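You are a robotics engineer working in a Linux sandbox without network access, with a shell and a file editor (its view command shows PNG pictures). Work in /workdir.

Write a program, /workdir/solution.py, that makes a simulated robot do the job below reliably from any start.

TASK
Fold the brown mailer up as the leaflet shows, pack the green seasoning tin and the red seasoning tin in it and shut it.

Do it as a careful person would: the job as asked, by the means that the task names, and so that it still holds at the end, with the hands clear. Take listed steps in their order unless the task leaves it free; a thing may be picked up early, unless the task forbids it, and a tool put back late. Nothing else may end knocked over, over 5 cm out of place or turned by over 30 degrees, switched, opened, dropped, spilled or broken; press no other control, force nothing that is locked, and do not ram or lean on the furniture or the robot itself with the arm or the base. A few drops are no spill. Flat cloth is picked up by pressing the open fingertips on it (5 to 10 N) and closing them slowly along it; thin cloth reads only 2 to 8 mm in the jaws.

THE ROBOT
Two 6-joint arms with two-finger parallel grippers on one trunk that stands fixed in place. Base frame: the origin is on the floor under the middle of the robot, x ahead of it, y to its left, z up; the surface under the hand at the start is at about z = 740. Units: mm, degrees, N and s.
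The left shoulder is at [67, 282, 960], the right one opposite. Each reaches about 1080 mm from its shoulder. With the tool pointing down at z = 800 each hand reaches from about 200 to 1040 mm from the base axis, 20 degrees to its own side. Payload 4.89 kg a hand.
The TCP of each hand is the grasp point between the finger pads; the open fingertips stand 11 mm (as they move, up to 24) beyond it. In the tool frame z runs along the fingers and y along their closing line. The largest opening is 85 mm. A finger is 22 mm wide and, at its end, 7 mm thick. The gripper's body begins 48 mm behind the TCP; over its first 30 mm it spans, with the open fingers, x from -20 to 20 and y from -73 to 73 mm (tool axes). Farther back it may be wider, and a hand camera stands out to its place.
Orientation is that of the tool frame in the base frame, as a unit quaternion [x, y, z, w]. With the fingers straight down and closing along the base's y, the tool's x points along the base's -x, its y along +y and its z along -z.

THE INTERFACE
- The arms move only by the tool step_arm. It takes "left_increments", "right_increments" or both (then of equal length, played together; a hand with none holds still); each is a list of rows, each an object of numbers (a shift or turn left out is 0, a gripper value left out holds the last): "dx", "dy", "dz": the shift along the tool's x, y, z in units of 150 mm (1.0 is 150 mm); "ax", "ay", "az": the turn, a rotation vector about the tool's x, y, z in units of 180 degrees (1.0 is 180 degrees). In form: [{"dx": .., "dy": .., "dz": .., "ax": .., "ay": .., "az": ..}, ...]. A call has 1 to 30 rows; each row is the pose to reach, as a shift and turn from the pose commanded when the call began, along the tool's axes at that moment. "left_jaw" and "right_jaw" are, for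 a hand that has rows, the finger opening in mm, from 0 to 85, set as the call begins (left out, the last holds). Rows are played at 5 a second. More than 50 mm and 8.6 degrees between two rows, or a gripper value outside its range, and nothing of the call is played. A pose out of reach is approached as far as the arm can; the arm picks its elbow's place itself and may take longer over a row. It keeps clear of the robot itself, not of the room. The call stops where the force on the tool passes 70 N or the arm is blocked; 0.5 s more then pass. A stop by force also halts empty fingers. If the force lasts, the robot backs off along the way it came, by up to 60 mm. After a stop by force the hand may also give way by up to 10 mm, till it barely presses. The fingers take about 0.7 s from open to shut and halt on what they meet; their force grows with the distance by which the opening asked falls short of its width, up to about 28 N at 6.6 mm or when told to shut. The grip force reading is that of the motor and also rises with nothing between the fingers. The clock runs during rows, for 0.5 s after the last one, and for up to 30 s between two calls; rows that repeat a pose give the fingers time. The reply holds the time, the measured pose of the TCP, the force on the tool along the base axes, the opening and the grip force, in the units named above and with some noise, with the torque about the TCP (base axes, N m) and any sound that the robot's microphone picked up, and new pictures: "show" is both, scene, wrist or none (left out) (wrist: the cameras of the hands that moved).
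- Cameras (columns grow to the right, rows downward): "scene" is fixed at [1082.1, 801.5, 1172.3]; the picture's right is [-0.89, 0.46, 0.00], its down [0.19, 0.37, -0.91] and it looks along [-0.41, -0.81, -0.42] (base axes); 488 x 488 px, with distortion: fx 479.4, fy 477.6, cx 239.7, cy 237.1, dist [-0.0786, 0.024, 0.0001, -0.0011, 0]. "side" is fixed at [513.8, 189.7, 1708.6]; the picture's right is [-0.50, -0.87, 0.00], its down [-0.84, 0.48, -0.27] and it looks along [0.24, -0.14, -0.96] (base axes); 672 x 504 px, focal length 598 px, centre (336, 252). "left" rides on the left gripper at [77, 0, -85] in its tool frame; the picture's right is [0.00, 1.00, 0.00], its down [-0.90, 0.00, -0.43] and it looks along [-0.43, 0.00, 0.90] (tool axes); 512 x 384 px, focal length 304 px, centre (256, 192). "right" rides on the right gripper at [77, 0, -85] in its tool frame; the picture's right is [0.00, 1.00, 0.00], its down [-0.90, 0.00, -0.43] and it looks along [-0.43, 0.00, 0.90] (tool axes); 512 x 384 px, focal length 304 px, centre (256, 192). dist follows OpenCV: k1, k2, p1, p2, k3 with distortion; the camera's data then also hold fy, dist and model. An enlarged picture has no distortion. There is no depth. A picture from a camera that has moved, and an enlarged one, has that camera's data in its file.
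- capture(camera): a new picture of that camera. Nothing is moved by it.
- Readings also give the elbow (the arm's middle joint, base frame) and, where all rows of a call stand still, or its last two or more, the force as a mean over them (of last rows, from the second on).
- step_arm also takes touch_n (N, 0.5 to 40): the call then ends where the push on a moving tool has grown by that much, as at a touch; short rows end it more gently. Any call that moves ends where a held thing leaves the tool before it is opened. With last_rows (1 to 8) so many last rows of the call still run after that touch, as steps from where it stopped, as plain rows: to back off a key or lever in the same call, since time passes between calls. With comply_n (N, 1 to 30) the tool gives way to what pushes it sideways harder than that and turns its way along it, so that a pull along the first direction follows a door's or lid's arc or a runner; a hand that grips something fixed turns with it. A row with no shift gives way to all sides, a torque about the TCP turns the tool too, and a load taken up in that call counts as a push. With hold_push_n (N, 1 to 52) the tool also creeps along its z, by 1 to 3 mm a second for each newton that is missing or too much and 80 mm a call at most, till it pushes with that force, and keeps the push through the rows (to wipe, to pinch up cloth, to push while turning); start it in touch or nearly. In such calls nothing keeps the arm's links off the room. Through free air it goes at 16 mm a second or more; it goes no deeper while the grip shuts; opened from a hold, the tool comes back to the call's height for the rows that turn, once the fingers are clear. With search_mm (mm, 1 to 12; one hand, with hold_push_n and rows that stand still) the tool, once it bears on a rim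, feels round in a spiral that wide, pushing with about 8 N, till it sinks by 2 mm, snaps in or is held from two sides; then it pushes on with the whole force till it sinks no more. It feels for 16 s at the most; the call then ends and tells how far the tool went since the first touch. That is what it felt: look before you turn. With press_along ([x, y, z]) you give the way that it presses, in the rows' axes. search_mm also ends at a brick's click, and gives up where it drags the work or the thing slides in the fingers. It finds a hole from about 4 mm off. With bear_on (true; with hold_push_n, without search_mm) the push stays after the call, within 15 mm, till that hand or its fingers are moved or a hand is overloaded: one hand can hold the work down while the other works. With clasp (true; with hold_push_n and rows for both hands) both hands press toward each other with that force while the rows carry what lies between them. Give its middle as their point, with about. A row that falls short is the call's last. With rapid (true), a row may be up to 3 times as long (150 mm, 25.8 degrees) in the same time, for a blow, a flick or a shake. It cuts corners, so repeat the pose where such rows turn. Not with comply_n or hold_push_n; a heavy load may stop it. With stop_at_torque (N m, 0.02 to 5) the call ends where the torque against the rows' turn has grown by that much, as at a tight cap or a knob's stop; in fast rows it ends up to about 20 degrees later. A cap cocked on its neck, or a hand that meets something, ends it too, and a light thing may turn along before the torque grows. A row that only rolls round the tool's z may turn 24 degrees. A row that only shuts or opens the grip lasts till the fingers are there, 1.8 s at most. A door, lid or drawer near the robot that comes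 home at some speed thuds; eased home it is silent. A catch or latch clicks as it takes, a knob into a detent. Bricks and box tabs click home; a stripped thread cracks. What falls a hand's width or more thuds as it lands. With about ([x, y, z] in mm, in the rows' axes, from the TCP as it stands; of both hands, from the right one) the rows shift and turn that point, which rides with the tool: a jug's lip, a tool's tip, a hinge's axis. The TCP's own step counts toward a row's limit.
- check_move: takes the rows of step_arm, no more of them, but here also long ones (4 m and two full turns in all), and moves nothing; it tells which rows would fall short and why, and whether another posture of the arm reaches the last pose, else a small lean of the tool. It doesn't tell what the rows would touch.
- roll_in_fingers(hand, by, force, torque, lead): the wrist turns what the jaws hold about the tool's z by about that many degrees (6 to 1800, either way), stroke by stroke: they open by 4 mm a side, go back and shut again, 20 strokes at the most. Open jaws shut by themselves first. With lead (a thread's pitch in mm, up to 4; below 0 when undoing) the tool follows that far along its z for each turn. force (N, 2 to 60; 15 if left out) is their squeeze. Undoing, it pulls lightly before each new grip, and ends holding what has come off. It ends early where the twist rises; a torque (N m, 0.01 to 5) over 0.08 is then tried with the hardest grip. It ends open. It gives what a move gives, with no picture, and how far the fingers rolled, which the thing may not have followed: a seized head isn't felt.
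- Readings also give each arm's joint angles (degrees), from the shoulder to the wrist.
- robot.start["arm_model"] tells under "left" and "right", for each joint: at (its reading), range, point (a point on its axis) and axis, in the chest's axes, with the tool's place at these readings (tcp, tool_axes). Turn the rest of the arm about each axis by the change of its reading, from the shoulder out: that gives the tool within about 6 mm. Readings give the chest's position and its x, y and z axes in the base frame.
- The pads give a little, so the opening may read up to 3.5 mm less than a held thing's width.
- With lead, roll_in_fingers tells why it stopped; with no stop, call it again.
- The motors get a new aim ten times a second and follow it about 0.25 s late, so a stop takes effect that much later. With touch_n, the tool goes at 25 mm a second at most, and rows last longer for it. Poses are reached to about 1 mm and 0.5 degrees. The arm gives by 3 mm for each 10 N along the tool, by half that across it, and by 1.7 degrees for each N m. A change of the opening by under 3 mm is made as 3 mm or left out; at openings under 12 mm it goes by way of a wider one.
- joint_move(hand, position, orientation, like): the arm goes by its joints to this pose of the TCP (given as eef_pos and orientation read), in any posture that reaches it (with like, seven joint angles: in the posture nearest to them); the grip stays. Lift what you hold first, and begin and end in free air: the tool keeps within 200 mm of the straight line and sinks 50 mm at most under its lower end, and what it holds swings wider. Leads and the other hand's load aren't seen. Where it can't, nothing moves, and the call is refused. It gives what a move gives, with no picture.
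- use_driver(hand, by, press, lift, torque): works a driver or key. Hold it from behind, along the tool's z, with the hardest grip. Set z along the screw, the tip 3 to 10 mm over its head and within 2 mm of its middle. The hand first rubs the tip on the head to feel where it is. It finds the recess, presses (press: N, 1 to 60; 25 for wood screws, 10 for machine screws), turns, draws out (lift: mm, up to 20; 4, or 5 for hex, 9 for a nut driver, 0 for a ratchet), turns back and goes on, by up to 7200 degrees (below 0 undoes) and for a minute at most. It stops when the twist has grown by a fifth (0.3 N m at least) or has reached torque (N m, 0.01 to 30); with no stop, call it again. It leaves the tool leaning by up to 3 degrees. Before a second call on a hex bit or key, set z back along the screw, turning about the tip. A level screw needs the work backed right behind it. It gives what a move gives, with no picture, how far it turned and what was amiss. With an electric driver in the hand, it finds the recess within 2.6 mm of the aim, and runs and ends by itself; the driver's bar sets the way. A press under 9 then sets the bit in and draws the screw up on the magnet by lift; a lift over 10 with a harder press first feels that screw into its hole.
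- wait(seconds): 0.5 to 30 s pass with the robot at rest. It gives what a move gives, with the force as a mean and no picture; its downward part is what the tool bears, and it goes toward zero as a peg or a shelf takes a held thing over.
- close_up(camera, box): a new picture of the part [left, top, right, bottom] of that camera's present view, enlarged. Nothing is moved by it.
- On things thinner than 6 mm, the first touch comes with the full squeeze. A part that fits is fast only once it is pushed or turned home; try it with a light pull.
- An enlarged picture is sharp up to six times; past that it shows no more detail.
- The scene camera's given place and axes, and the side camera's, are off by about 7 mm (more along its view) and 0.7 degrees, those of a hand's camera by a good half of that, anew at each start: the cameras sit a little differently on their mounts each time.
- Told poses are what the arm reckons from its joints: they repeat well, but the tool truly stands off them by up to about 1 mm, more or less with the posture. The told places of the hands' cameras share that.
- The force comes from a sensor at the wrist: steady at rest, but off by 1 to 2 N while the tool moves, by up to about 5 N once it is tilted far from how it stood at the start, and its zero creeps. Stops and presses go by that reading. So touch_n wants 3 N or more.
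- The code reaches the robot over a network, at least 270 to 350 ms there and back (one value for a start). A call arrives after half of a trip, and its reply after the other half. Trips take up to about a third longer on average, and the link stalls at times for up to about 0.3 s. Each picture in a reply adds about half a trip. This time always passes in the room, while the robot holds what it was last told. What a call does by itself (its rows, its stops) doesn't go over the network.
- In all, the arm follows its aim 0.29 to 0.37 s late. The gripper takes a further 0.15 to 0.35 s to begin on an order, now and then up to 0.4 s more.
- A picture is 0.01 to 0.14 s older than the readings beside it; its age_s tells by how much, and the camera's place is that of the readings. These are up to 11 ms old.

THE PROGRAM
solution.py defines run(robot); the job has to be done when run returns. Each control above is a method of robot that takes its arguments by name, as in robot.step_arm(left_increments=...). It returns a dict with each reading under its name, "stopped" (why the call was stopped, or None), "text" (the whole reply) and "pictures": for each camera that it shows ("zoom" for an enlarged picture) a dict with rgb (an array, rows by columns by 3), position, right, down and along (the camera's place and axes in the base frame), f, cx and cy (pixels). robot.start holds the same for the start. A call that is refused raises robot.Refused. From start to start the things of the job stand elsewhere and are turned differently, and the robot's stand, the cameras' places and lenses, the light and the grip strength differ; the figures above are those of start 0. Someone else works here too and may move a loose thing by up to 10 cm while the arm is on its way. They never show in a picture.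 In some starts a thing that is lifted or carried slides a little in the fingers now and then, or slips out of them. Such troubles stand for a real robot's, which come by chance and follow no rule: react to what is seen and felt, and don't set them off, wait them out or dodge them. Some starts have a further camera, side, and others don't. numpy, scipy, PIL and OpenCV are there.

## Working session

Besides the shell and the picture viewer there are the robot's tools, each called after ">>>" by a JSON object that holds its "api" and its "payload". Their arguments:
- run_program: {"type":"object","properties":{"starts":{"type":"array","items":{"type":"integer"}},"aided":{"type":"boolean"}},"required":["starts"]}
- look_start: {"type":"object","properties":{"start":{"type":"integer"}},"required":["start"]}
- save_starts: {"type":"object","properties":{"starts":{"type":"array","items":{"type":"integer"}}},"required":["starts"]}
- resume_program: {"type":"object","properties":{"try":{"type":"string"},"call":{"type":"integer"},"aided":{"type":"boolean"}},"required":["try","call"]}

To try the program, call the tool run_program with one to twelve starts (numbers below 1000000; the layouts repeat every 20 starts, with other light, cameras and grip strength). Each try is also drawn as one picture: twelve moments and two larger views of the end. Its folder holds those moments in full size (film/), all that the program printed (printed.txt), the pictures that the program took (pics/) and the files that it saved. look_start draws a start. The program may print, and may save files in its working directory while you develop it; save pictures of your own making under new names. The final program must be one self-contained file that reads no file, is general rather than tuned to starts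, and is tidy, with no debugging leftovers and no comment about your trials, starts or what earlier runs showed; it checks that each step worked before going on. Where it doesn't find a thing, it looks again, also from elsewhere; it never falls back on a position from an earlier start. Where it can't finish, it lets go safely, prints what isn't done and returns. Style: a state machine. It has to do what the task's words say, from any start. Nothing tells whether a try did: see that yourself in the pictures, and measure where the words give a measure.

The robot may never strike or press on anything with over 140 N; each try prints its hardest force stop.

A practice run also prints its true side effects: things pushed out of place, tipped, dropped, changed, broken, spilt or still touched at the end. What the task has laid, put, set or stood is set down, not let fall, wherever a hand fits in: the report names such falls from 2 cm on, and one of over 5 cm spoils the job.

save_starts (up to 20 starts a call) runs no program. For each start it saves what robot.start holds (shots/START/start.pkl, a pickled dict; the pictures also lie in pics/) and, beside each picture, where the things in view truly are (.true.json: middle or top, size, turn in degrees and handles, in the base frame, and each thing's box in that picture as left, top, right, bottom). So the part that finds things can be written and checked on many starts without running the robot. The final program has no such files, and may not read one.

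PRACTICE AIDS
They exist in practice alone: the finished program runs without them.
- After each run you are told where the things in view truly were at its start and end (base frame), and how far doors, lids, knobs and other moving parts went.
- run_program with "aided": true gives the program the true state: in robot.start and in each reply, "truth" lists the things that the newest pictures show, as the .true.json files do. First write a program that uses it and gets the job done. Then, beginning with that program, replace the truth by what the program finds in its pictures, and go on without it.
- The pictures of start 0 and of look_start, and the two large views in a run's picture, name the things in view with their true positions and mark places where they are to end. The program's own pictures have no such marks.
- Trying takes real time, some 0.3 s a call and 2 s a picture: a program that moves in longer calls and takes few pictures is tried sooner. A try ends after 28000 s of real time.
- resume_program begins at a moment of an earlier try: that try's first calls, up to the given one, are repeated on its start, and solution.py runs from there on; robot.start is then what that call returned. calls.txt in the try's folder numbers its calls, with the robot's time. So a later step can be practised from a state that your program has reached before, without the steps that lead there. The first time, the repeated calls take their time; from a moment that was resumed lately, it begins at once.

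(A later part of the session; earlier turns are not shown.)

```bash
cd /workdir && ls && cat mk.sh && cat dev/a_geom.py dev/c_mailer.py dev/x_bot.py
```

```text
dev
mk.sh
pics
runs
shots
solution.py
start0
tmp
tools_montage.py
v.py
#!/bin/bash
# experiment build: geometry + arm + dev bot + given experiment files
cd /workdir
python3 - "$@" <<'P'
import pickle,sys
d=pickle.load(open('shots/0/start.pkl','rb'))
s=open('dev/a_geom.py').read()+open('dev/b_arm.py').read()+open('dev/c_mailer.py').read()+'START='+repr({k:d[k] for k in('arm_model','chest position')})+'\n'+open('dev/x_bot.py').read()
for f in sys.argv[1:]: s+=open('dev/'+f+'.py').read()
open('solution.py','w').write(s)
P
python3 -c "import solution"
import time

import cv2
import numpy as np
from scipy.spatial.transform import Rotation

X, Y, Z = np.eye(3)
HANDS = ("left", "right")


def vec(*values):
    return np.array(values, float)


def unit(v):
    return np.asarray(v, float) / np.linalg.norm(v)


def sin(degrees):
    return np.sin(np.radians(degrees))


def cos(degrees):
    return np.cos(np.radians(degrees))


def wrap(degrees):
    return (degrees + 180.0) % 360.0 - 180.0


def other(hand):
    return "right" if hand == "left" else "left"


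def shift(*offset):
    """A pose (4 x 4) that only shifts."""
    pose = np.eye(4)
    pose[:3, 3] = offset if len(offset) == 3 else offset[0]
    return pose


def turn(axis, degrees, point=(0.0, 0.0, 0.0)):
    """A pose that turns about an axis through a point."""
    x, y, z = unit(axis)
    cross = np.array([[0, -z, y], [z, 0, -x], [-y, x, 0]])
    pose = np.eye(4)
    pose[:3, :3] += sin(degrees) * cross + (1 - cos(degrees)) * cross @ cross
    pose[:3, 3] = np.asarray(point, float) - pose[:3, :3] @ point
    return pose


def place(pose, points):
    return np.asarray(points, float) @ pose[:3, :3].T + pose[:3, 3]


def inverse(pose):
    back = np.eye(4)
    back[:3, :3] = pose[:3, :3].T
    back[:3, 3] = -pose[:3, :3].T @ pose[:3, 3]
    return back


def between(a, b, step, angle):
    """Poses that lead evenly from a to b (without a), at most step mm and angle degrees apart."""
    spin = Rotation.from_matrix(a[:3, :3].T @ b[:3, :3]).as_rotvec()
    span = b[:3, 3] - a[:3, 3]
    count = int(np.ceil(max(np.linalg.norm(span) / step, np.degrees(np.linalg.norm(spin)) / angle, 0.5)))
    poses = []
    for part in np.arange(1, count + 1) / count:
        pose = shift(a[:3, 3] + span * part)
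        pose[:3, :3] = a[:3, :3] @ Rotation.from_rotvec(spin * part).as_matrix()
        poses.append(pose)
    return poses


def tip_reach(opening):
    """How far the fingertips stand beyond the TCP at this opening."""
    return 24.2 - 57.0 * (0.9949 - np.sqrt(1 - (opening / 114.0 - 0.101) ** 2))


def tool(point, along, closing, opening=0.0, x=0.0, y=0.0):
    """The TCP pose that puts the spot (x, y) of the fingertips' plane at a point."""
    along = unit(along)
    closing = unit(np.asarray(closing, float) - along * np.dot(closing, along))
    pose = np.eye(4)
    pose[:3, :3] = np.column_stack([np.cross(closing, along), closing, along])
    pose[:3, 3] = np.asarray(point, float) - pose[:3, :3] @ vec(x, y, tip_reach(opening))
    return pose


CARD = 3.0


def mirrored(half):
    """A symmetric outline from its right half."""
    return half + [(-x, y) for x, y in reversed(half)]


def blank_panels():
    """name: (parent, a point on the crease, the way out from it, outline), as the blank lies flat.

    The mailer's frame has x to the right, y towards the lid and its origin on the table under the floor's middle.
    """
    panels = {
        "floor": (None, (0, 0), Y, mirrored([(93.3, -54), (93.3, 54)])),
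        "front": ("floor", (0, -54), -Y, mirrored([(0.1, -107), (7, -110), (10, -117), (90, -117), (90, -54)])),
        "back": ("floor", (0, 54), Y, mirrored([(90, 54), (90, 117)])),
        "lid": ("back", (0, 117), Y, mirrored([(82.3, 117), (82.3, 221.5)])),
        "tuck": ("lid", (0, 221.5), Y, mirrored([(77, 221.5), (77, 257.5), (74.3, 267.5), (67, 274.8), (57, 277.5)])),
    }
    ear = [(90, 57), (135, 57), (139.5, 61), (139.5, 98.5), (115, 113), (90, 115)]
    inner = [(163.2, 51.3), (223.5, 48.5), (223.5, 38), (226, 37), (226, 20), (223.5, 19)]
    wing = [(82.3, 118.5), (94.3, 122), (104.3, 128.3), (114.3, 137), (124.3, 149), (135.4, 162), (135.4, 195), (82.3, 213.5)]
    for side in (-1, 1):
        for name, parent, crease, outline in (
                ("front ear", "front", 90, [(x, -y) for x, y in ear]),
                ("back ear", "back", 90, ear),
                ("outer", "floor", 93.3, [(93.3, 55.5), (156.3, 55.5), (156.3, -55.5), (93.3, -55.5)]),
                ("top", ("outer", side), 156.3, [(156.3, 51.3), (163.2, 51.3), (163.2, -51.3), (156.3, -51.3)]),
                ("inner", ("top", side), 163.2, inner + [(x, -y) for x, y in reversed(inner)]),
                ("wing", "lid", 82.3, wing)):
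            panels[name, side] = (parent, (side * crease, 0), side * X, [(side * x, y) for x, y in outline])
    return panels


PANELS = blank_panels()


def panel_poses(angles):
    """Where each panel has gone from its flat place, for these fold angles."""
    poses = {}
    for name, (parent, crease, out, _) in PANELS.items():
        fold = turn(np.cross(out, Z), angles.get(name, 0.0), (*crease, CARD / 2))
        poses[name] = poses[parent] @ fold if parent else np.eye(4)
    return poses


np.set_printoptions(precision=1, suppress=True, linewidth=200)
class Bot:
    def __init__(s, robot):
        s.r = robot; s.truth = {}; s.cams = {}; s.n = -1; s.fresh = []
        s.take(robot.start)
        s.cmd = {h: s.meas(h) for h in HANDS}
        s.arm = {h: Arm(START, h) for h in HANDS}
    def take(s, r):
        s.last = {**getattr(s, "last", {}), **r}; s.n += 1
        s.cams.update(r.get('pictures', {}))
        if 'truth' in r:
            s.fresh = r['truth']
            for t in r['truth']: s.truth[t['name']] = t
        return r
    def meas(s, h):
        P = shift(s.last[h + '_eef_pos']); P[:3, :3] = Rotation.from_quat(s.last[h + '_orientation']).as_matrix(); return P
    def F(s, h): return vec(*s.last[h + '_contact_force'])
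    def rows(s, h, poses):
        out = []
        for P in poses:
            D = inverse(s.cmd[h]) @ P
            out.append(dict(zip(('dx', 'dy', 'dz', 'ax', 'ay', 'az'), map(float, (*D[:3, 3] / 150, *Rotation.from_matrix(D[:3, :3]).as_rotvec() / np.pi)))))
        return out
    quiet = False
    def go(s, h, poses, step=40, ang=8, jaw=None, retry=True, **kw):
        if isinstance(poses, np.ndarray) and poses.ndim == 2: poses = [poses]
        pts = []; a = s.cmd[h]
        for P in poses: pts += between(a, P, step, ang); a = P
        q, room, _ = s.arm[h].solve(pts); a_end = pts[-1]
        if room.min() < 3: print('?? room', h, room.min().round(), q[room.argmin()])
        while pts:
            part, pts = pts[:30], pts[30:]
            a = {h + '_increments': s.rows(h, part)}; a.update(kw)
            if jaw is not None: a[h + '_jaw'] = float(jaw)
            r = s.take(s.r.step_arm(**a))
            extra = [l for l in r['text'].split('\n') if not l.startswith(('clock', 'left_', 'right_', 'chest', 'left joints', 'right joints'))]
            if extra and not s.quiet and 'as much as was asked' not in extra[0]: print('!!', s.n, h, extra)
            if r['stopped'] or 'hold_push_n' in kw or 'out of reach' in r['text']:
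                s.cmd[h] = s.meas(h)
                if r['stopped'] and 'left the tool' in r['text'] and 'touch_n' not in kw and retry: pts = between(s.cmd[h], a_end, step, ang)
                elif r['stopped']: break
            else: s.cmd[h] = part[-1]
        return r
    def by(s, h, d, **kw): return s.go(h, shift(d) @ s.cmd[h], **kw)
    def fly(s, h, P, up=1000, jaw=None):
        """rise, cross in joint space, come down"""
        A = s.cmd[h]; a = shift(0, 0, max(0, up - A[2, 3])) @ A; b = shift(0, 0, max(0, up - P[2, 3])) @ P
        q = s.arm[h].solve([a, b])[0]
        n = int(max(2, abs(q[1] - q[0]).max() / 6))
        ea = a @ inverse(s.arm[h].pose(q[0]))
        return s.go(h, [a] + [s.arm[h].pose(q[0] + (q[1] - q[0]) * t) for t in np.linspace(0, 1, n + 1)[1:-1]] + [b, P], jaw=jaw)
    def jaw(s, h, w, n=3, **kw): return s.go(h, [s.cmd[h]] * n, jaw=w, **kw)
    def cap(s, c): return s.take(s.r.capture(camera=c))
    def wait(s, t): return s.take(s.r.wait(seconds=t))
    def press(s, h, force, d=-Z, far=30):
        s.by(h, d * far, step=2, touch_n=3.5); s.go(h, [shift(d * (force - 1) / 2.3) @ s.cmd[h]] * 2)
    def zoom(s, c, P, half=60):
        p = s.cams[c] if c in s.cams else s.cap(c)['pictures'][c]
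        d = P - p['position']; u = p['cx'] + p['f'] * (d @ p['right']) / (d @ p['along']); v = p['cy'] + p['f'] * (d @ p['down']) / (d @ p['along'])
        H, W = p['rgb'].shape[:2]; hh = half * H / W
        u = np.clip(u, half, W - half); v = np.clip(v, hh, H - hh)
        return s.take(s.r.close_up(camera=c, box=[int(u - half), int(v - hh), int(u + half), int(v + hh)]))
    def angles(s):
        short = lambda n: ''.join(w[0].upper() if w in ('left', 'right') else w[:2] for w in n[13:].split())
        return ' '.join('%s=%.0f' % (short(t['name']), t['now']) for t in sorted(s.fresh, key=lambda t: t['name']) if 'now' in t and abs(t['now']) > 1.5)
    def box(s):
        t = s.truth['brown mailer']; return shift(t['centre'][0], t['centre'][1], 740) @ turn(Z, t['yaw'])
    def say(s, what, h=None):
        t = s.truth['brown mailer']
        print(what, '#%d' % s.n, s.angles(), [round(v) for v in t['centre']], round(t['yaw']), 'tilt', t['tilt'], s.box()[:3, :3].T @ s.F(h) if h else '')
```

```bash
cd /workdir && cat dev/p1.py && cat dev/p2.py && cat dev/e29.py
```

```text
L,R=HANDS
def rel(b,h,B): return place(inverse(B),b.meas(h)[:3,3])
def hold(b,B,x=190,tilt=50,force=25):
    P=B@tool((x,0,18),(-sin(tilt),0,-cos(tilt)),Y,70,x=-11)
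    b.fly(R,P,jaw=70); b.press(R,force); b.say('held',R)
def side_face(B,point,push,opening,cam=-1,lean=0):
    """vertical hand whose x face looks along push; cam=+1 camera leads"""
    push=unit(push); along=-Z*cos(lean)+push*sin(lean)
    closing=np.cross(along,push*cam)
    return B@tool(point,along,closing,opening,x=11*cam)
def arc(hinge,out,length,th,r2=None,lag=12):
    """tip corner for a vertical pusher at wall angle th"""
    n=out*sin(th)-Z*cos(th); d=out*cos(th)+Z*sin(th)
    if th<=90:
        p=hinge+d*length+n*1.5
        return p-Z*lag*np.clip((th-30)/60,0,1)
    return hinge+d*(length-lag)+n*1.5
def find_edge(b,B,edge,push,opening,cam=-1,up=900):
    b.fly(L,side_face(B,edge-push*8+Z*12,push,opening,cam),up=up,jaw=opening)
    b.by(L,-Z*25,step=2,touch_n=3.5); b.wait(0.5); f=b.F(L)[2]; P=b.meas(L)
    b.go(L,[shift(0,0,f/2.3*0+0.2)@P]*2); b.say('down f=%.1f'%f,L); print(rel(b,L,B))
    b.by(L,B[:3,:3]@push*16,step=1.5,touch_n=3); b.wait(0.5); b.say('edge',L); print(rel(b,L,B))
def drag(b,h,P,move,force=12,w=70):
    b.fly(h,P,jaw=w,up=900); b.press(h,force); A=b.cmd[h]
    b.go(h,move@A,step=15,ang=4); b.say('dragged',h); b.by(h,Z*80)
def bear(b,h,force,n=8,d=-Z):
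    a=b.cmd[h][:3,:3].T@d
    b.go(h,[b.cmd[h]]*n,hold_push_n=force,bear_on=True,press_along=[float(v) for v in a])
def push(b,h,poses,force,d,**kw):
    a=b.cmd[h][:3,:3].T@d
    return b.go(h,poses,hold_push_n=force,press_along=[float(v) for v in a],**kw)
def touch(b,h,far=30,d=-Z,n=3.5):
    b.by(h,d*far,step=1.5,touch_n=n)
def hold_at(b,h,P,w,force=30,up=900):
    b.fly(h,shift(0,0,15)@P,jaw=w,up=up); touch(b,h); bear(b,h,force)
def corner(hinge,out,length,th):
    return hinge+(out*cos(th)+Z*sin(th))*length+(out*sin(th)-Z*cos(th))*1.5

def lift(b,h,B,hinge,out,length,w,top,force,cam=-1,up=900,rate=3):
    D=-B[:3,:3]@out; at=lambda p: side_face(B,p,-out,w,cam)
    e=corner(hinge,out,length,0)
    b.fly(h,at(e+out*7+Z*6),up=up,jaw=w); touch(b,h,14)
    z=rel(b,h,B)[2]-tip_reach(w)+0.7
    b.go(h,[at(e+out*6+Z*z)]*2); push(b,h,[b.cmd[h]]*7,force,D)
    A=b.cmd[h]; n=int(top*length/57/rate)
    push(b,h,[shift(B[:3,:3]@(corner(hinge,out,length,t)-e))@A for t in list(np.linspace(0,top,n+1)[1:])+[top]],force,D)
    b.go(h,[at(corner(hinge,out,length+8,top)),at(e+out*12+Z*length*sin(top)*0.7)],step=8); b.say('off')
    return at
def floor_hold(b,h,B,x,y,tilt,cam_y,force=35,up=900):
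    s=1 if h==R else -1
    along=vec(-s*sin(tilt),0,-cos(tilt)); closing=np.cross(along,Y*cam_y)
    hold_at(b,h,B@tool((x,y,3),along,closing,0,y=-6.5*np.sign(closing[2])),0,force,up)
def ang(b,name): return b.truth['brown mailer '+name]['now']
def slide(b,h,G):
    for k in range(6):
        B=b.box(); E=G@inverse(B); d=G[:3,3]-B[:3,3]; a=np.degrees(np.arctan2(E[1,0],E[0,0]))
        if np.linalg.norm(d)<8 and abs(a)<2: break
        g=1.25; p=place(B,(0,15,0))-d*0.12; p[2]=758
        b.fly(h,tool(p,-Z,-B[:3,0],80),jaw=80,up=820); touch(b,h,n=4)
        A=b.cmd[h]; goal=shift(d*g)@turn(Z,a*g,B[:3,3])@A
        for j in range(5):
            goal[2,3]=b.cmd[h][2,3]; b.quiet=True
            r=b.go(h,[b.cmd[h]]*2+[goal],step=15,ang=3,hold_push_n=15,retry=False); b.quiet=False
            if not r['stopped']: break
        b.quiet=True; b.by(h,Z*50); b.quiet=False; b.say('slid')
def front(b,h,peak=155):
    o=other(h); s=1 if o==R else -1; B=b.box()
    b.fly(h,side_face(B,(0,-130,120),Y,34),up=850,jaw=34)
    floor_hold(b,o,B,45*s,25,50,1,up=850); B=b.box()
    H=vec(35*s,-54,1.5); out=-Y
    lift(b,h,B,H,out,63,34,38,16,up=800); t0=ang(b,'front wall')
    B=b.box(); H=vec(-25*s,-54,1.5); at=lambda p: side_face(B,p,-out,34); D=-B[:3,:3]@out
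    c=corner(H,out,63,t0); b.go(h,[at(c+out*10+Z*10),at(c+out*5-Z*10)]); push(b,h,[b.cmd[h]]*5,8,D); A=b.cmd[h]
    push(b,h,[shift(B[:3,:3]@(corner(H,out,63,t)-c))@A for t in list(np.linspace(t0,55,8)[1:])+[55]],8,D)
    b.go(h,[at(corner(H,out,63,t)-Z*l) for t,l in ((62,10),(70,10),(80,11),(90,12))]+[at(corner(H,out,51,t)) for t in np.linspace(100,peak,9)]+[at(corner(H,out,51,peak))]*2); b.say('over',h)
    b.go(h,[at(corner(H,out,51,t)) for t in list(range(140,99,-8))+list(range(97,69,-3))]+[at(corner(H,out,51,70)+out*10)]); b.by(h,Z*80); b.say('free')
def edge_of(b,names,lengths,y0=54):
    t=0; p=vec(y0,1.5)
    for n,l in zip(names,lengths):
        t+=ang(b,n); p=p+l*vec(cos(t),sin(t))
    return p
def ear_pose(side,end,wall,phi,tilt,yaw,rho=33,r=28):
    name=(('front','back')[end>0]+' ear',side); A={'front':wall,'back':wall,name:phi}
    T=panel_poses(A)[name]
    n=-T[:3,2]; p=place(T,(side*(90+rho),end*(54+r),0))
    up=vec(side*cos(yaw)*sin(tilt),-end*sin(yaw)*sin(tilt),cos(tilt))
    P=tool(p,-up,np.cross(up,Z))
    c=np.array([(x,y,24.2) for x in (-11,11) for y in (-6.5,6.5)]+[(x,y,12) for x in (-11,11) for y in (-13,13)])
    return shift(n*-((place(P,c)-p)@n).min())@P,A
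EAR=((-30,45,-15),(-15,45,-15),(0,45,-15),(30,45,0),(60,40,10),(90,35,30),(120,30,50),(150,25,70),(165,25,75))
def tr(b):
    A={}
    for n in PANELS:
        if n=='floor': continue
        full={'front':'front wall','back':'back wall','lid':'lid','tuck':'tuck flap'}.get(n) or ('left ','right ')[n[1]>0]+{'outer':'outer wall','top':'wall top','inner':'inner wall','wing':'lid wing'}.get(n[0],n[0])
        A[n]=b.truth.get('brown mailer '+full,{}).get('now',0)
    return A
def ear_at(side,end,wall,phi,up,cam,rho=33,r=28):
    name=(('front','back')[end>0]+' ear',side); T=panel_poses({'front':wall,'back':wall,name:phi})[name]
    n=-T[:3,2]; p=place(T,(side*(90+rho),end*(54+r),0))
    P=tool(p,-up,np.cross(-up,cam))
    c=np.array([(x,y,24.2) for x in (-11,11) for y in (-6.5,6.5)]+[(x,y,z) for x in (-11,11) for y in (-13,13) for z in (12,-8)])
    return shift(n*-((place(P,c)-p)@n).min())@P
def ears_way(side,end,wall):
    if end>0: return [ear_pose(side,1,wall,*a)[0] for a in EAR]
    out=[]
    for phi,tilt,fw in ((-35,12,15),(-15,12,15),(0,12,15),(30,14,10),(60,16,3),(90,18,0),(120,20,-3),(145,22,-6),(168,22,-8)):
        out.append(ear_at(side,-1,wall,phi,unit(vec(side*sin(tilt),-sin(fw),1)),side*X,rho=32,r=24))
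    return out
def chain_tip(b,side):
    A=tr(b); T=panel_poses(A)['inner',side]; return place(T,(side*223.5,0,0))
def astride(B,side,x,z,w,y=0,lean=15):
    """x: where the leading finger's pad face is"""
    along=vec(0,sin(lean),-cos(lean))
    return B@tool((side*(x+w/2),y,z),along,np.cross(along,-Y),w)
def back_over(b,h,B,peak=155,r=78):
    at=lambda t,r,lean: side_face(B,corner(vec(-20,54,1.5),Y,r,t),-Y,34,-1,lean)
    b.go(h,[at(*a) for a in ((95,150,30),(97,110,32),(98,r+5,32))],step=15,ang=4); b.say('low',h)
    b.go(h,[at(*a) for a in ((108,r,25),(125,r,12),(140,r,3),(peak,r-2,0),(peak,r-2,0),(peak,r-2,0))],step=12,ang=4); b.cap('side'); b.say('over',h)
    b.go(h,[at(*a) for a in ((140,r,3),(125,r,12),(108,r,25),(90,r,35),(76,r,42),(66,r+10,45))],step=10,ang=5); b.cap('side'); b.say('off',h)
def ears(b,h,side):
    B=b.box(); way=[B@ear_pose(side,1,80,*a)[0] for a in EAR[:-1]+((158,25,72),)]
    b.go(h,[shift(B[:3,:3]@vec(side*60,30,40))@way[0],way[0]],jaw=0)
    b.go(h,way[1:]+way[-1:],step=12,ang=7); b.say('ear',h)
    b.go(h,way[-2:5:-1],step=12,ang=7); b.by(h,B[:3,:3]@vec(side*15,0,70))
    way=[B@P for P in ears_way(side,-1,80)]
    b.go(h,[shift(0,0,70)@way[0],way[0]])
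    b.go(h,way[1:]+way[-1:],step=12); b.say('ear',h)
    b.go(h,way[-2:4:-1],step=12); b.by(h,Z*70); b.cap('side'); b.say('ears',h)
def chain_up(b,h,side,w=20):
    B=b.box(); o=X*side
    lift(b,h,B,vec(160*side,0,1.5),o,63.5,w,50,12,cam=-1,up=850); B=b.box()
    at=lambda x,z,lean: side_face(B,(x*side,0,z),-o,w,-1,lean)
    st=lambda t,r,lean: at(93.3+r*cos(t),1.5+r*sin(t),lean)
    b.go(h,[at(231,20,0),at(229,6,8)])
    b.go(h,[at(219,6,8),st(8,121,8),st(16,117,8),st(25,113,5),st(35,108,0)],step=5)
    b.go(h,[st(t,104,0) for t in (45,55,65,75,85)],step=12); b.say('85',h)
def retreat(b,h,far=120):
    b.quiet=True; b.go(h,[shift(0,0,4)@b.cmd[h],shift(0,0,15)@b.cmd[h]@shift(0,0,-far)]); b.quiet=False
def wall_hold(b,h,B):
    s=1 if h==R else -1
    P=B@tool((152*s,0,3),(-s*sin(55),0,-cos(55)),Y*s,70,x=-11)
    b.fly(h,shift(0,0,8)@P,jaw=70,up=800); touch(b,h); bear(b,h,32)
def firsts(b,h):
    o=other(h); s=1 if o==R else -1; B=b.box()
    b.fly(h,side_face(B,(0,-130,120),Y,20),up=850,jaw=20)
    floor_hold(b,o,B,45*s,25,50,1,up=850); B=b.box()
    lift(b,h,B,vec(35*s,-54,1.5),-Y,63,20,42,16,up=800)
    retreat(b,o,150); b.fly(h,side_face(B,(0,280,120),-Y,20),up=900)
    floor_hold(b,o,B,35*s,160,50,-1,up=800); B=b.box()
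    lift(b,h,B,vec(20*s,221.5,1.5),Y,56,20,42,16,up=800); retreat(b,o,100)
def overfold(b,h,at,low,name):
    for k,(peak,n) in enumerate(((163,2),(163,2),(163,2))):
        b.go(h,[at(t) for t in list(np.linspace(low+10,peak,8))+[peak]*n],step=12); b.say('over',h)
        b.quiet=True; b.go(h,[at(t) for t in np.linspace(150,low,7)]+[at(low,12)],step=12); b.quiet=False; b.cap('side'); b.say('free')
        if ang(b,name)>88: break
def back(b,h):
    o=other(h); s=1 if o==R else -1; wall_hold(b,o,b.box()); B=b.box(); x=30*s
    at=lambda y,z,lean: side_face(B,(x,y,z),-Y,20,-1,lean)
    st=lambda t,r,lean: at(54+r*cos(t),1.5+r*sin(t),lean)
    b.go(h,[at(284,22,0),at(281,10,20)])
    b.go(h,[at(273,10,20),at(270,14,25),at(265,20,30)]+[st(t,205,30) for t in (8,12,16,20)],step=5)
    b.go(h,[st(t,200,30) for t in (25,35,45)]+[st(t,196,min(30,125-t) if t<125 else 0) for t in range(55,141,10)],step=20); b.say('135',h)
    b.go(h,[st(t,196,min(30,125-t) if t<125 else 0) for t in range(125,54,-10)],step=25); b.cap('side'); b.say('off',h)
    w=lambda t,d=0: side_face(B,corner(vec(x,54,1.5),Y,50,t)+Y*d,-Y,20,-1,np.clip((135-t)*0.75,0,50))
    b.go(h,[w(62,90),w(62,8)])
    overfold(b,h,w,72,'back wall')
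    b.go(h,[w(72,70),shift(0,0,150)@w(72,90)])
def front2(b,h):
    o=other(h); s=1 if o==R else -1; B=b.box(); x=30*s
    at=lambda y,z,lean: side_face(B,(x,-y,z),Y,20,-1,lean)
    b.fly(h,at(126,20,0),up=980)
    b.go(h,[at(122,8,15)]); b.go(h,[at(112,9,18),at(107,14,22),at(98,22,25),at(88,32,25)],step=5); b.say('in',h)
    w=lambda t,d=0: side_face(B,corner(vec(x,-54,1.5),-Y,50,t)-Y*d,Y,20,-1,np.clip((115-t)*0.5,10,25))
    b.go(h,[w(50),w(60),w(72)]); overfold(b,h,w,72,'front wall'); b.by(h,Z*80)
def walls_up(b,h,side):
    B=b.box()
    f=lambda y: side_face(B,(55*side,y,40),Y,0,-1,15)
    b.go(h,[shift(0,0,60)@f(-85),f(-85)]); b.go(h,[f(-52),f(-52),f(-70),f(-80)],step=8); b.by(h,Z*70); b.say('front',h)
    up=vec(side*cos(35)*sin(45),sin(35)*sin(45),cos(45)); f=lambda y: B@tool((78*side,y,35),-up,np.cross(up,Z))
    b.go(h,[shift(B[:3,:3]@vec(side*90,-50,40))@f(95),shift(B[:3,:3]@vec(side*80,0,20))@f(95),f(90)]); b.go(h,[f(63),f(63)],step=8); b.say('back',h); b.go(h,[f(85)],step=8)
    b.by(h,B[:3,:3]@vec(side*90,10,30)); b.cap('side'); b.say('walls',h)
def roll(b,h,side):
    B=b.box()
    b.go(h,[astride(B,side,90,104,20)],step=10,jaw=20); b.say('twist',h)
    b.go(h,[astride(B,side,68,95,20)],step=10)
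    b.go(h,[astride(B,side,62,88,50)],step=10,jaw=50); b.say('open',h)
    for x,z,w in ((55,78,50),(54,66,50),(58,54,44),(64,42,36),(72,32,26)):
        b.go(h,[astride(B,side,x,z,w)]*2,step=6,jaw=w); b.say('%d %d'%(x,z),h)
        if b.F(h)[2]>25: return
    r=b.go(h,[astride(B,side,90,28,0)]*7,step=6,jaw=0); b.say('shut',h); print(b.last[h+'_grip_width'],b.last[h+'_grasp_force'])
    b.jaw(h,40); b.quiet=True; b.by(h,Z*100); b.quiet=False; b.cap('side'); b.say('free'); b.zoom('side',B[:3,3]+Z*30,100)
EARS={1:((-35,42,-45,17),(-15,42,-45,17),(5,42,-38,17),(30,40,-20,17),(60,37,5,19),(90,33,30,23),(120,28,50,27),(145,25,68,29),(160,25,72,29)),
      -1:((-35,30,-80,17),(-15,30,-80,17),(5,30,-70,17),(30,30,-50,17),(60,28,-25,19),(90,25,0,23),(120,23,15,28),(145,22,20,30),(163,22,22,30))}
def ear_way(side,end,wall=83): return [ear_pose(side,end,wall,phi,tilt,yaw,36 if phi<70 else 33,r)[0] for phi,tilt,yaw,r in EARS[end]]
def ears(b,h,side):
    B=b.box(); way=[B@P for P in ear_way(side,1)]
    b.go(h,[shift(B[:3,:3]@vec(side*70,-110,90))@way[0],shift(B[:3,:3]@vec(side*70,10,50))@way[0],way[0]],jaw=0)
    b.go(h,way[1:]+way[-1:],step=12,ang=7); b.say('ear',h)
    b.go(h,way[-2:5:-1]+[shift(B[:3,:3]@vec(side*15,0,60))@way[6]],step=15,ang=8)
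    way=[B@P for P in ear_way(side,-1)]
    b.go(h,[shift(0,0,80)@way[3],shift(0,0,70)@way[0],way[0]])
    b.go(h,way[1:]+way[-1:],step=12,ang=7); b.say('ear',h)
    b.go(h,way[-2:5:-1]+[shift(B[:3,:3]@vec(side*15,0,60))@way[6]],step=15); b.cap('side'); b.say('ears',h)
def chain_up(b,h,side,w=20):
    B=b.box(); o=X*side
    lift(b,h,B,vec(160*side,0,1.5),o,63.5,w,50,12,cam=-1,up=850); B=b.box()
    at=lambda x,z,lean=0: side_face(B,(x*side,0,z),-o,w,-1,lean)
    b.go(h,[at(231,20),at(229,4)])
    b.go(h,[at(213,5)]+[at(93.3+122*cos(t),122*sin(t)-26) for t in (18,22,27,33)],step=5); b.say('33',h)
    b.go(h,[at(93.3+122*cos(t),122*sin(t)-26) for t in (40,50,60,70,80)],step=12); b.say('80',h)
def chain_up(b,h,side,w=20):
    B=b.box(); o=X*side
    lift(b,h,B,vec(160*side,0,1.5),o,63.5,w,60,12,cam=-1,up=850); B=b.box()
    at=lambda x,z,lean=0: side_face(B,(x*side,0,z),-o,w,-1,lean)
    b.go(h,[at(231,20,10),at(228,7.5,15)])
    b.go(h,[at(215,7.5,15)]+[at(93.3+120*cos(t)-7,120*sin(t)-24,18) for t in (18,22,27,33)],step=5); b.say('33',h)
    b.go(h,[at(93.3+120*cos(t)-7,120*sin(t)-24,18) for t in (40,50,60,70,78)],step=12); b.say('78',h)
def straddle(B,side,lead,w,tilt,lean=8):
    """lead: (x,z) of the leading pad's tip"""
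    along=unit(vec(-side*sin(tilt),sin(lean)*cos(tilt),-cos(tilt)*cos(lean))); c=unit(np.cross(along,-Y))
    return B@tool(vec(side*lead[0],0,lead[1])+c*np.sign(c[0])*side*w/2,along,c,w)
def roll(b,h,side):
    B=b.box(); S=lambda *a: straddle(B,side,*a)
    b.go(h,[S((104,96),20,25)],step=10,jaw=20); b.say('twist',h)
    b.go(h,[S((80,92),20,30)],step=10)
    b.go(h,[S((66,90),60,30)]*2,step=10,jaw=60); b.say('open',h)
    for x,z,w,t in ((43,80,60,30),(40,68,60,22),(46,52,50,12),(58,38,37,5),(72,30,23,0)):
        b.go(h,[S((x,z),w,t)]*2,step=6,ang=4,jaw=w); b.say('%d %d'%(x,z),h)
        if b.F(h)[2]>25: return
    r=b.go(h,[S((90,28),0,0)]*7,step=6,jaw=0); b.say('shut',h); print(b.last[h+'_grip_width'],b.last[h+'_grasp_force'])
    b.jaw(h,40); b.quiet=True; b.by(h,Z*100); b.quiet=False; b.cap('side'); b.say('free'); b.zoom('side',B[:3,3]+Z*30,100)
def run(robot):
    b=Bot(robot); b.cap('side')
    chain_up(b,R,1); roll(b,R,1)
```

```bash
cd /workdir && cat dev/b_arm.py dev/col.py dev/off.py && tail -25 runs/037_start11/calls.txt | cut -c1-200 && ls runs/037_start11 runs/037_start11/pics | tail -30
```

```text
class Arm:
    """Kinematics of one arm in its elbow-up posture."""

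    def __init__(self, start, hand):
        model = start["arm_model"][hand]
        points = np.array(model["point"]) + start["chest position"]
        normal = vec(*model["axis"][1])
        self.side = 1.0 if hand == "left" else -1.0
        self.base = points[0]
        self.limits = np.delete(np.array(model["range"]), 2, axis=0)
        in_plane = points - np.outer((points - self.base) @ normal, normal)
        self.upper = np.linalg.norm(in_plane[3] - in_plane[1])
        self.fore = np.linalg.norm(in_plane[4] - in_plane[3])
        self.offset = (points[6] - self.base) @ normal
        tcp = vec(*model["tcp"]) + start["chest position"]
        along = np.cross(normal, model["axis"][5]) * self.side
        self.length = (tcp - points[5]) @ along
        self.wrist = (tcp - points[5]) @ vec(*model["axis"][5]) * self.side

    def solve(self, poses):
        """Joint angles (n x 6), room left to the limits (about mm) and the links' end points."""
        poses = np.asarray(poses).reshape(-1, 4, 4)
        along = poses[:, :3, 2]
        centre = poses[:, :3, 3] - self.length * along - self.base
        radius = np.maximum(np.hypot(centre[:, 0], centre[:, 1]), abs(self.offset) + 1e-6)
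        heading = np.arctan2(centre[:, 1], centre[:, 0]) - np.arcsin(self.offset / radius)
        out = np.stack([np.cos(heading), np.sin(heading), 0 * heading], 1)
        normal = np.cross(Z, out)
        link = np.cross(along, normal)
        link /= np.linalg.norm(link, axis=1, keepdims=True) + 1e-9
        wrist = centre - self.wrist * link
        r, h = (wrist * out).sum(1), wrist[:, 2]
        span = np.hypot(r, h)
        bend = np.arccos(np.clip((span ** 2 - self.upper ** 2 - self.fore ** 2) / (2 * self.upper * self.fore), -1, 1))
        lean = np.arctan2(r, h) - np.arctan2(self.fore * np.sin(bend), self.upper + self.fore * np.cos(bend))
        pitch = np.arctan2(link[:, 2], (link * out).sum(1))
        swing = np.arccos(np.clip(-self.side * (along * normal).sum(1), -1, 1))
        x_axis = poses[:, :3, 0]
        roll = self.side * np.arctan2((np.cross(link, x_axis) * along).sum(1), -(link * x_axis).sum(1))
        joints = np.degrees(np.stack([-self.side * heading, lean, bend, lean + bend + pitch, swing, roll], 1))
        slack = np.minimum(joints - self.limits[:, 0], self.limits[:, 1] - joints)
        slack[:, 2] = self.limits[2, 1] - joints[:, 2]
        slack[:, 4] = 75.0 - abs(joints[:, 4] - 90.0)
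        room = np.min([2.5 * slack.min(1), self.upper + self.fore - span, radius - 260.0], axis=0)
        elbow = self.upper * (np.sin(lean)[:, None] * out + np.cos(lean)[:, None] * Z)
        aside = self.offset * normal
        links = np.stack([aside, elbow + aside, elbow, wrist - aside, wrist, centre], 1) + self.base
        return joints, room, links

    def pose(self, joints):
        q = joints
        pose = shift(self.base) @ turn(Z, -self.side * q[0]) @ turn(Y, q[1]) @ shift(0, 0, self.upper)
        pose = pose @ turn(Y, q[2]) @ shift(0, self.offset, self.fore) @ turn(Y, -q[3]) @ shift(self.wrist, 0, 0)
        return pose @ turn(X, self.side * (q[4] - 90)) @ turn(Y, 180) @ turn(Z, -self.side * q[5]) @ shift(0, 0, self.length)


def hull_points(poly, xs, step=4):
    """surface points of a prism: polygon (y,s), x range"""
    poly=np.array(poly,float); pts=[]
    X_=np.linspace(*xs,max(2,int((xs[1]-xs[0])/step)+1))
    for a,b in zip(poly,np.roll(poly,-1,0)):
        for t in np.linspace(0,1,max(2,int(np.linalg.norm(b-a)/step)+1)):
            pts+=[(x,*(a+(b-a)*t)) for x in X_]
    c=poly.astype(np.float32)
    for y in np.arange(poly[:,0].min(),poly[:,0].max(),step):
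        for s in np.arange(poly[:,1].min(),poly[:,1].max(),step):
            if cv2.pointPolygonTest(c,(float(y),float(s)),False)>0: pts+=[(xs[0],y,s),(xs[1],y,s)]
    return np.array(pts)
_G={}
def gripper(w):
    w=round(w)
    if w not in _G:
        t=24.2-tip_reach(w); h=w/2; parts={}
        both=lambda p: np.vstack([p,p*[1,-1,1]])
        parts['finger']=both(hull_points([(h,t),(h+6.5,t),(h+6.5,t+6),(h+13,t+12),(h+13,t+42),(h,t+42)],(-11,11),2.5))
        parts['link']=both(np.vstack([hull_points([(h+13,t+40),(h+28,t+45),(61+12*w/85,84),(38,122),(10,122),(10,72)],(-13,13)),hull_points([(h+3,t+42),(h+20,t+45),(25,80),(5,80)],(-19,19))]))
        parts['palm']=hull_points([(-38,72),(38,72),(38,122),(-38,122)],(-22,22),6)
        parts['body']=np.array([(42*cos(a),42*sin(a),s) for a in range(0,360,10) for s in range(110,320,7)])
        parts['box']=hull_points([(-25,105),(25,105),(25,142),(-25,142)],(-52,-28),6)
        parts['cam']=hull_points([(-25,103),(25,103),(25,137),(-25,137)],(40,97),6)
        _G[w]={k:np.c_[p[:,:2],24.2-p[:,2]] for k,p in parts.items()}
    return _G[w]
def poly_dist(poly,p):
    a=np.array(poly,float); b=np.roll(a,-1,0); d=b-a
    t=np.clip(((p[:,None]-a)*d).sum(2)/(d*d).sum(1),0,1)
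    dist=np.linalg.norm(p[:,None]-a-t[...,None]*d,axis=2).min(1)
    cr=((a[:,1]>p[:,None,1])!=(b[:,1]>p[:,None,1]))&(p[:,None,0]<a[:,0]+(p[:,None,1]-a[:,1])*d[:,0]/np.where(d[:,1]==0,1e-9,d[:,1]))
    return np.where(cr.sum(1)%2==1,0,dist)
def clear(P,w,angles,below=12):
    """clearances (part, panel): mm, for a tool pose in the mailer frame"""
    out={}; T=panel_poses(angles)
    for k,p in gripper(w).items():
        q=place(P,p)
        if q[:,2].min()<below: out[k,'table']=q[:,2].min()
        for n,t in T.items():
            l=place(inverse(t),q); l=l[abs(l[:,2]-1.5)<below+2]
            if len(l):
                d=(np.hypot(poly_dist(PANELS[n][3],l[:,:2]),l[:,2]-1.5)-1.5).min()
                if d<below: out[k,n]=d
    return out
def show(c): return ' '.join('%s/%s=%.0f'%(k,n if isinstance(n,str) else n[0]+'+-'[n[1]<0],d) for (k,n),d in sorted(c.items(),key=lambda i:i[1]))
def apart(P,w,Q,v):
    from scipy.spatial import cKDTree
    a=place(P,np.vstack(list(gripper(w).values()))); b=place(Q,np.vstack(list(gripper(v).values())))
    return cKDTree(a).query(b[::2])[0].min()
import pickle
for f in ('a_geom','b_arm','c_mailer','col'): exec(open('/workdir/dev/'+f+'.py').read())
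START=pickle.load(open('/workdir/shots/0/start.pkl','rb'))
np.set_printoptions(precision=1, suppress=True, linewidth=200)
ARM={h:Arm(START,h) for h in HANDS}
107 295.7 s capture
108 299.7 s step_arm
109 302.0 s step_arm
110 303.3 s step_arm
111 305.8 s step_arm
112 311.4 s step_arm
113 313.8 s step_arm
114 315.4 s step_arm
115 319.2 s step_arm
116 322.2 s step_arm
117 325.7 s step_arm
118 327.2 s step_arm
119 329.5 s step_arm
120 331.8 s step_arm
121 333.6 s step_arm
122 335.3 s step_arm
123 336.6 s step_arm
124 338.1 s step_arm
125 339.4 s step_arm
126 340.9 s step_arm
127 343.5 s step_arm
128 346.1 s step_arm
129 348.0 s step_arm
130 348.3 s capture
131 348.9 s close_up
runs/037_start11:
calls.txt
film
film.png
pics
printed.txt
solution.py

runs/037_start11/pics:
142_side.json
142_side.png
143_side.json
143_side.png
169_side.json
169_side.png
170_zoom.json
170_zoom.png
```

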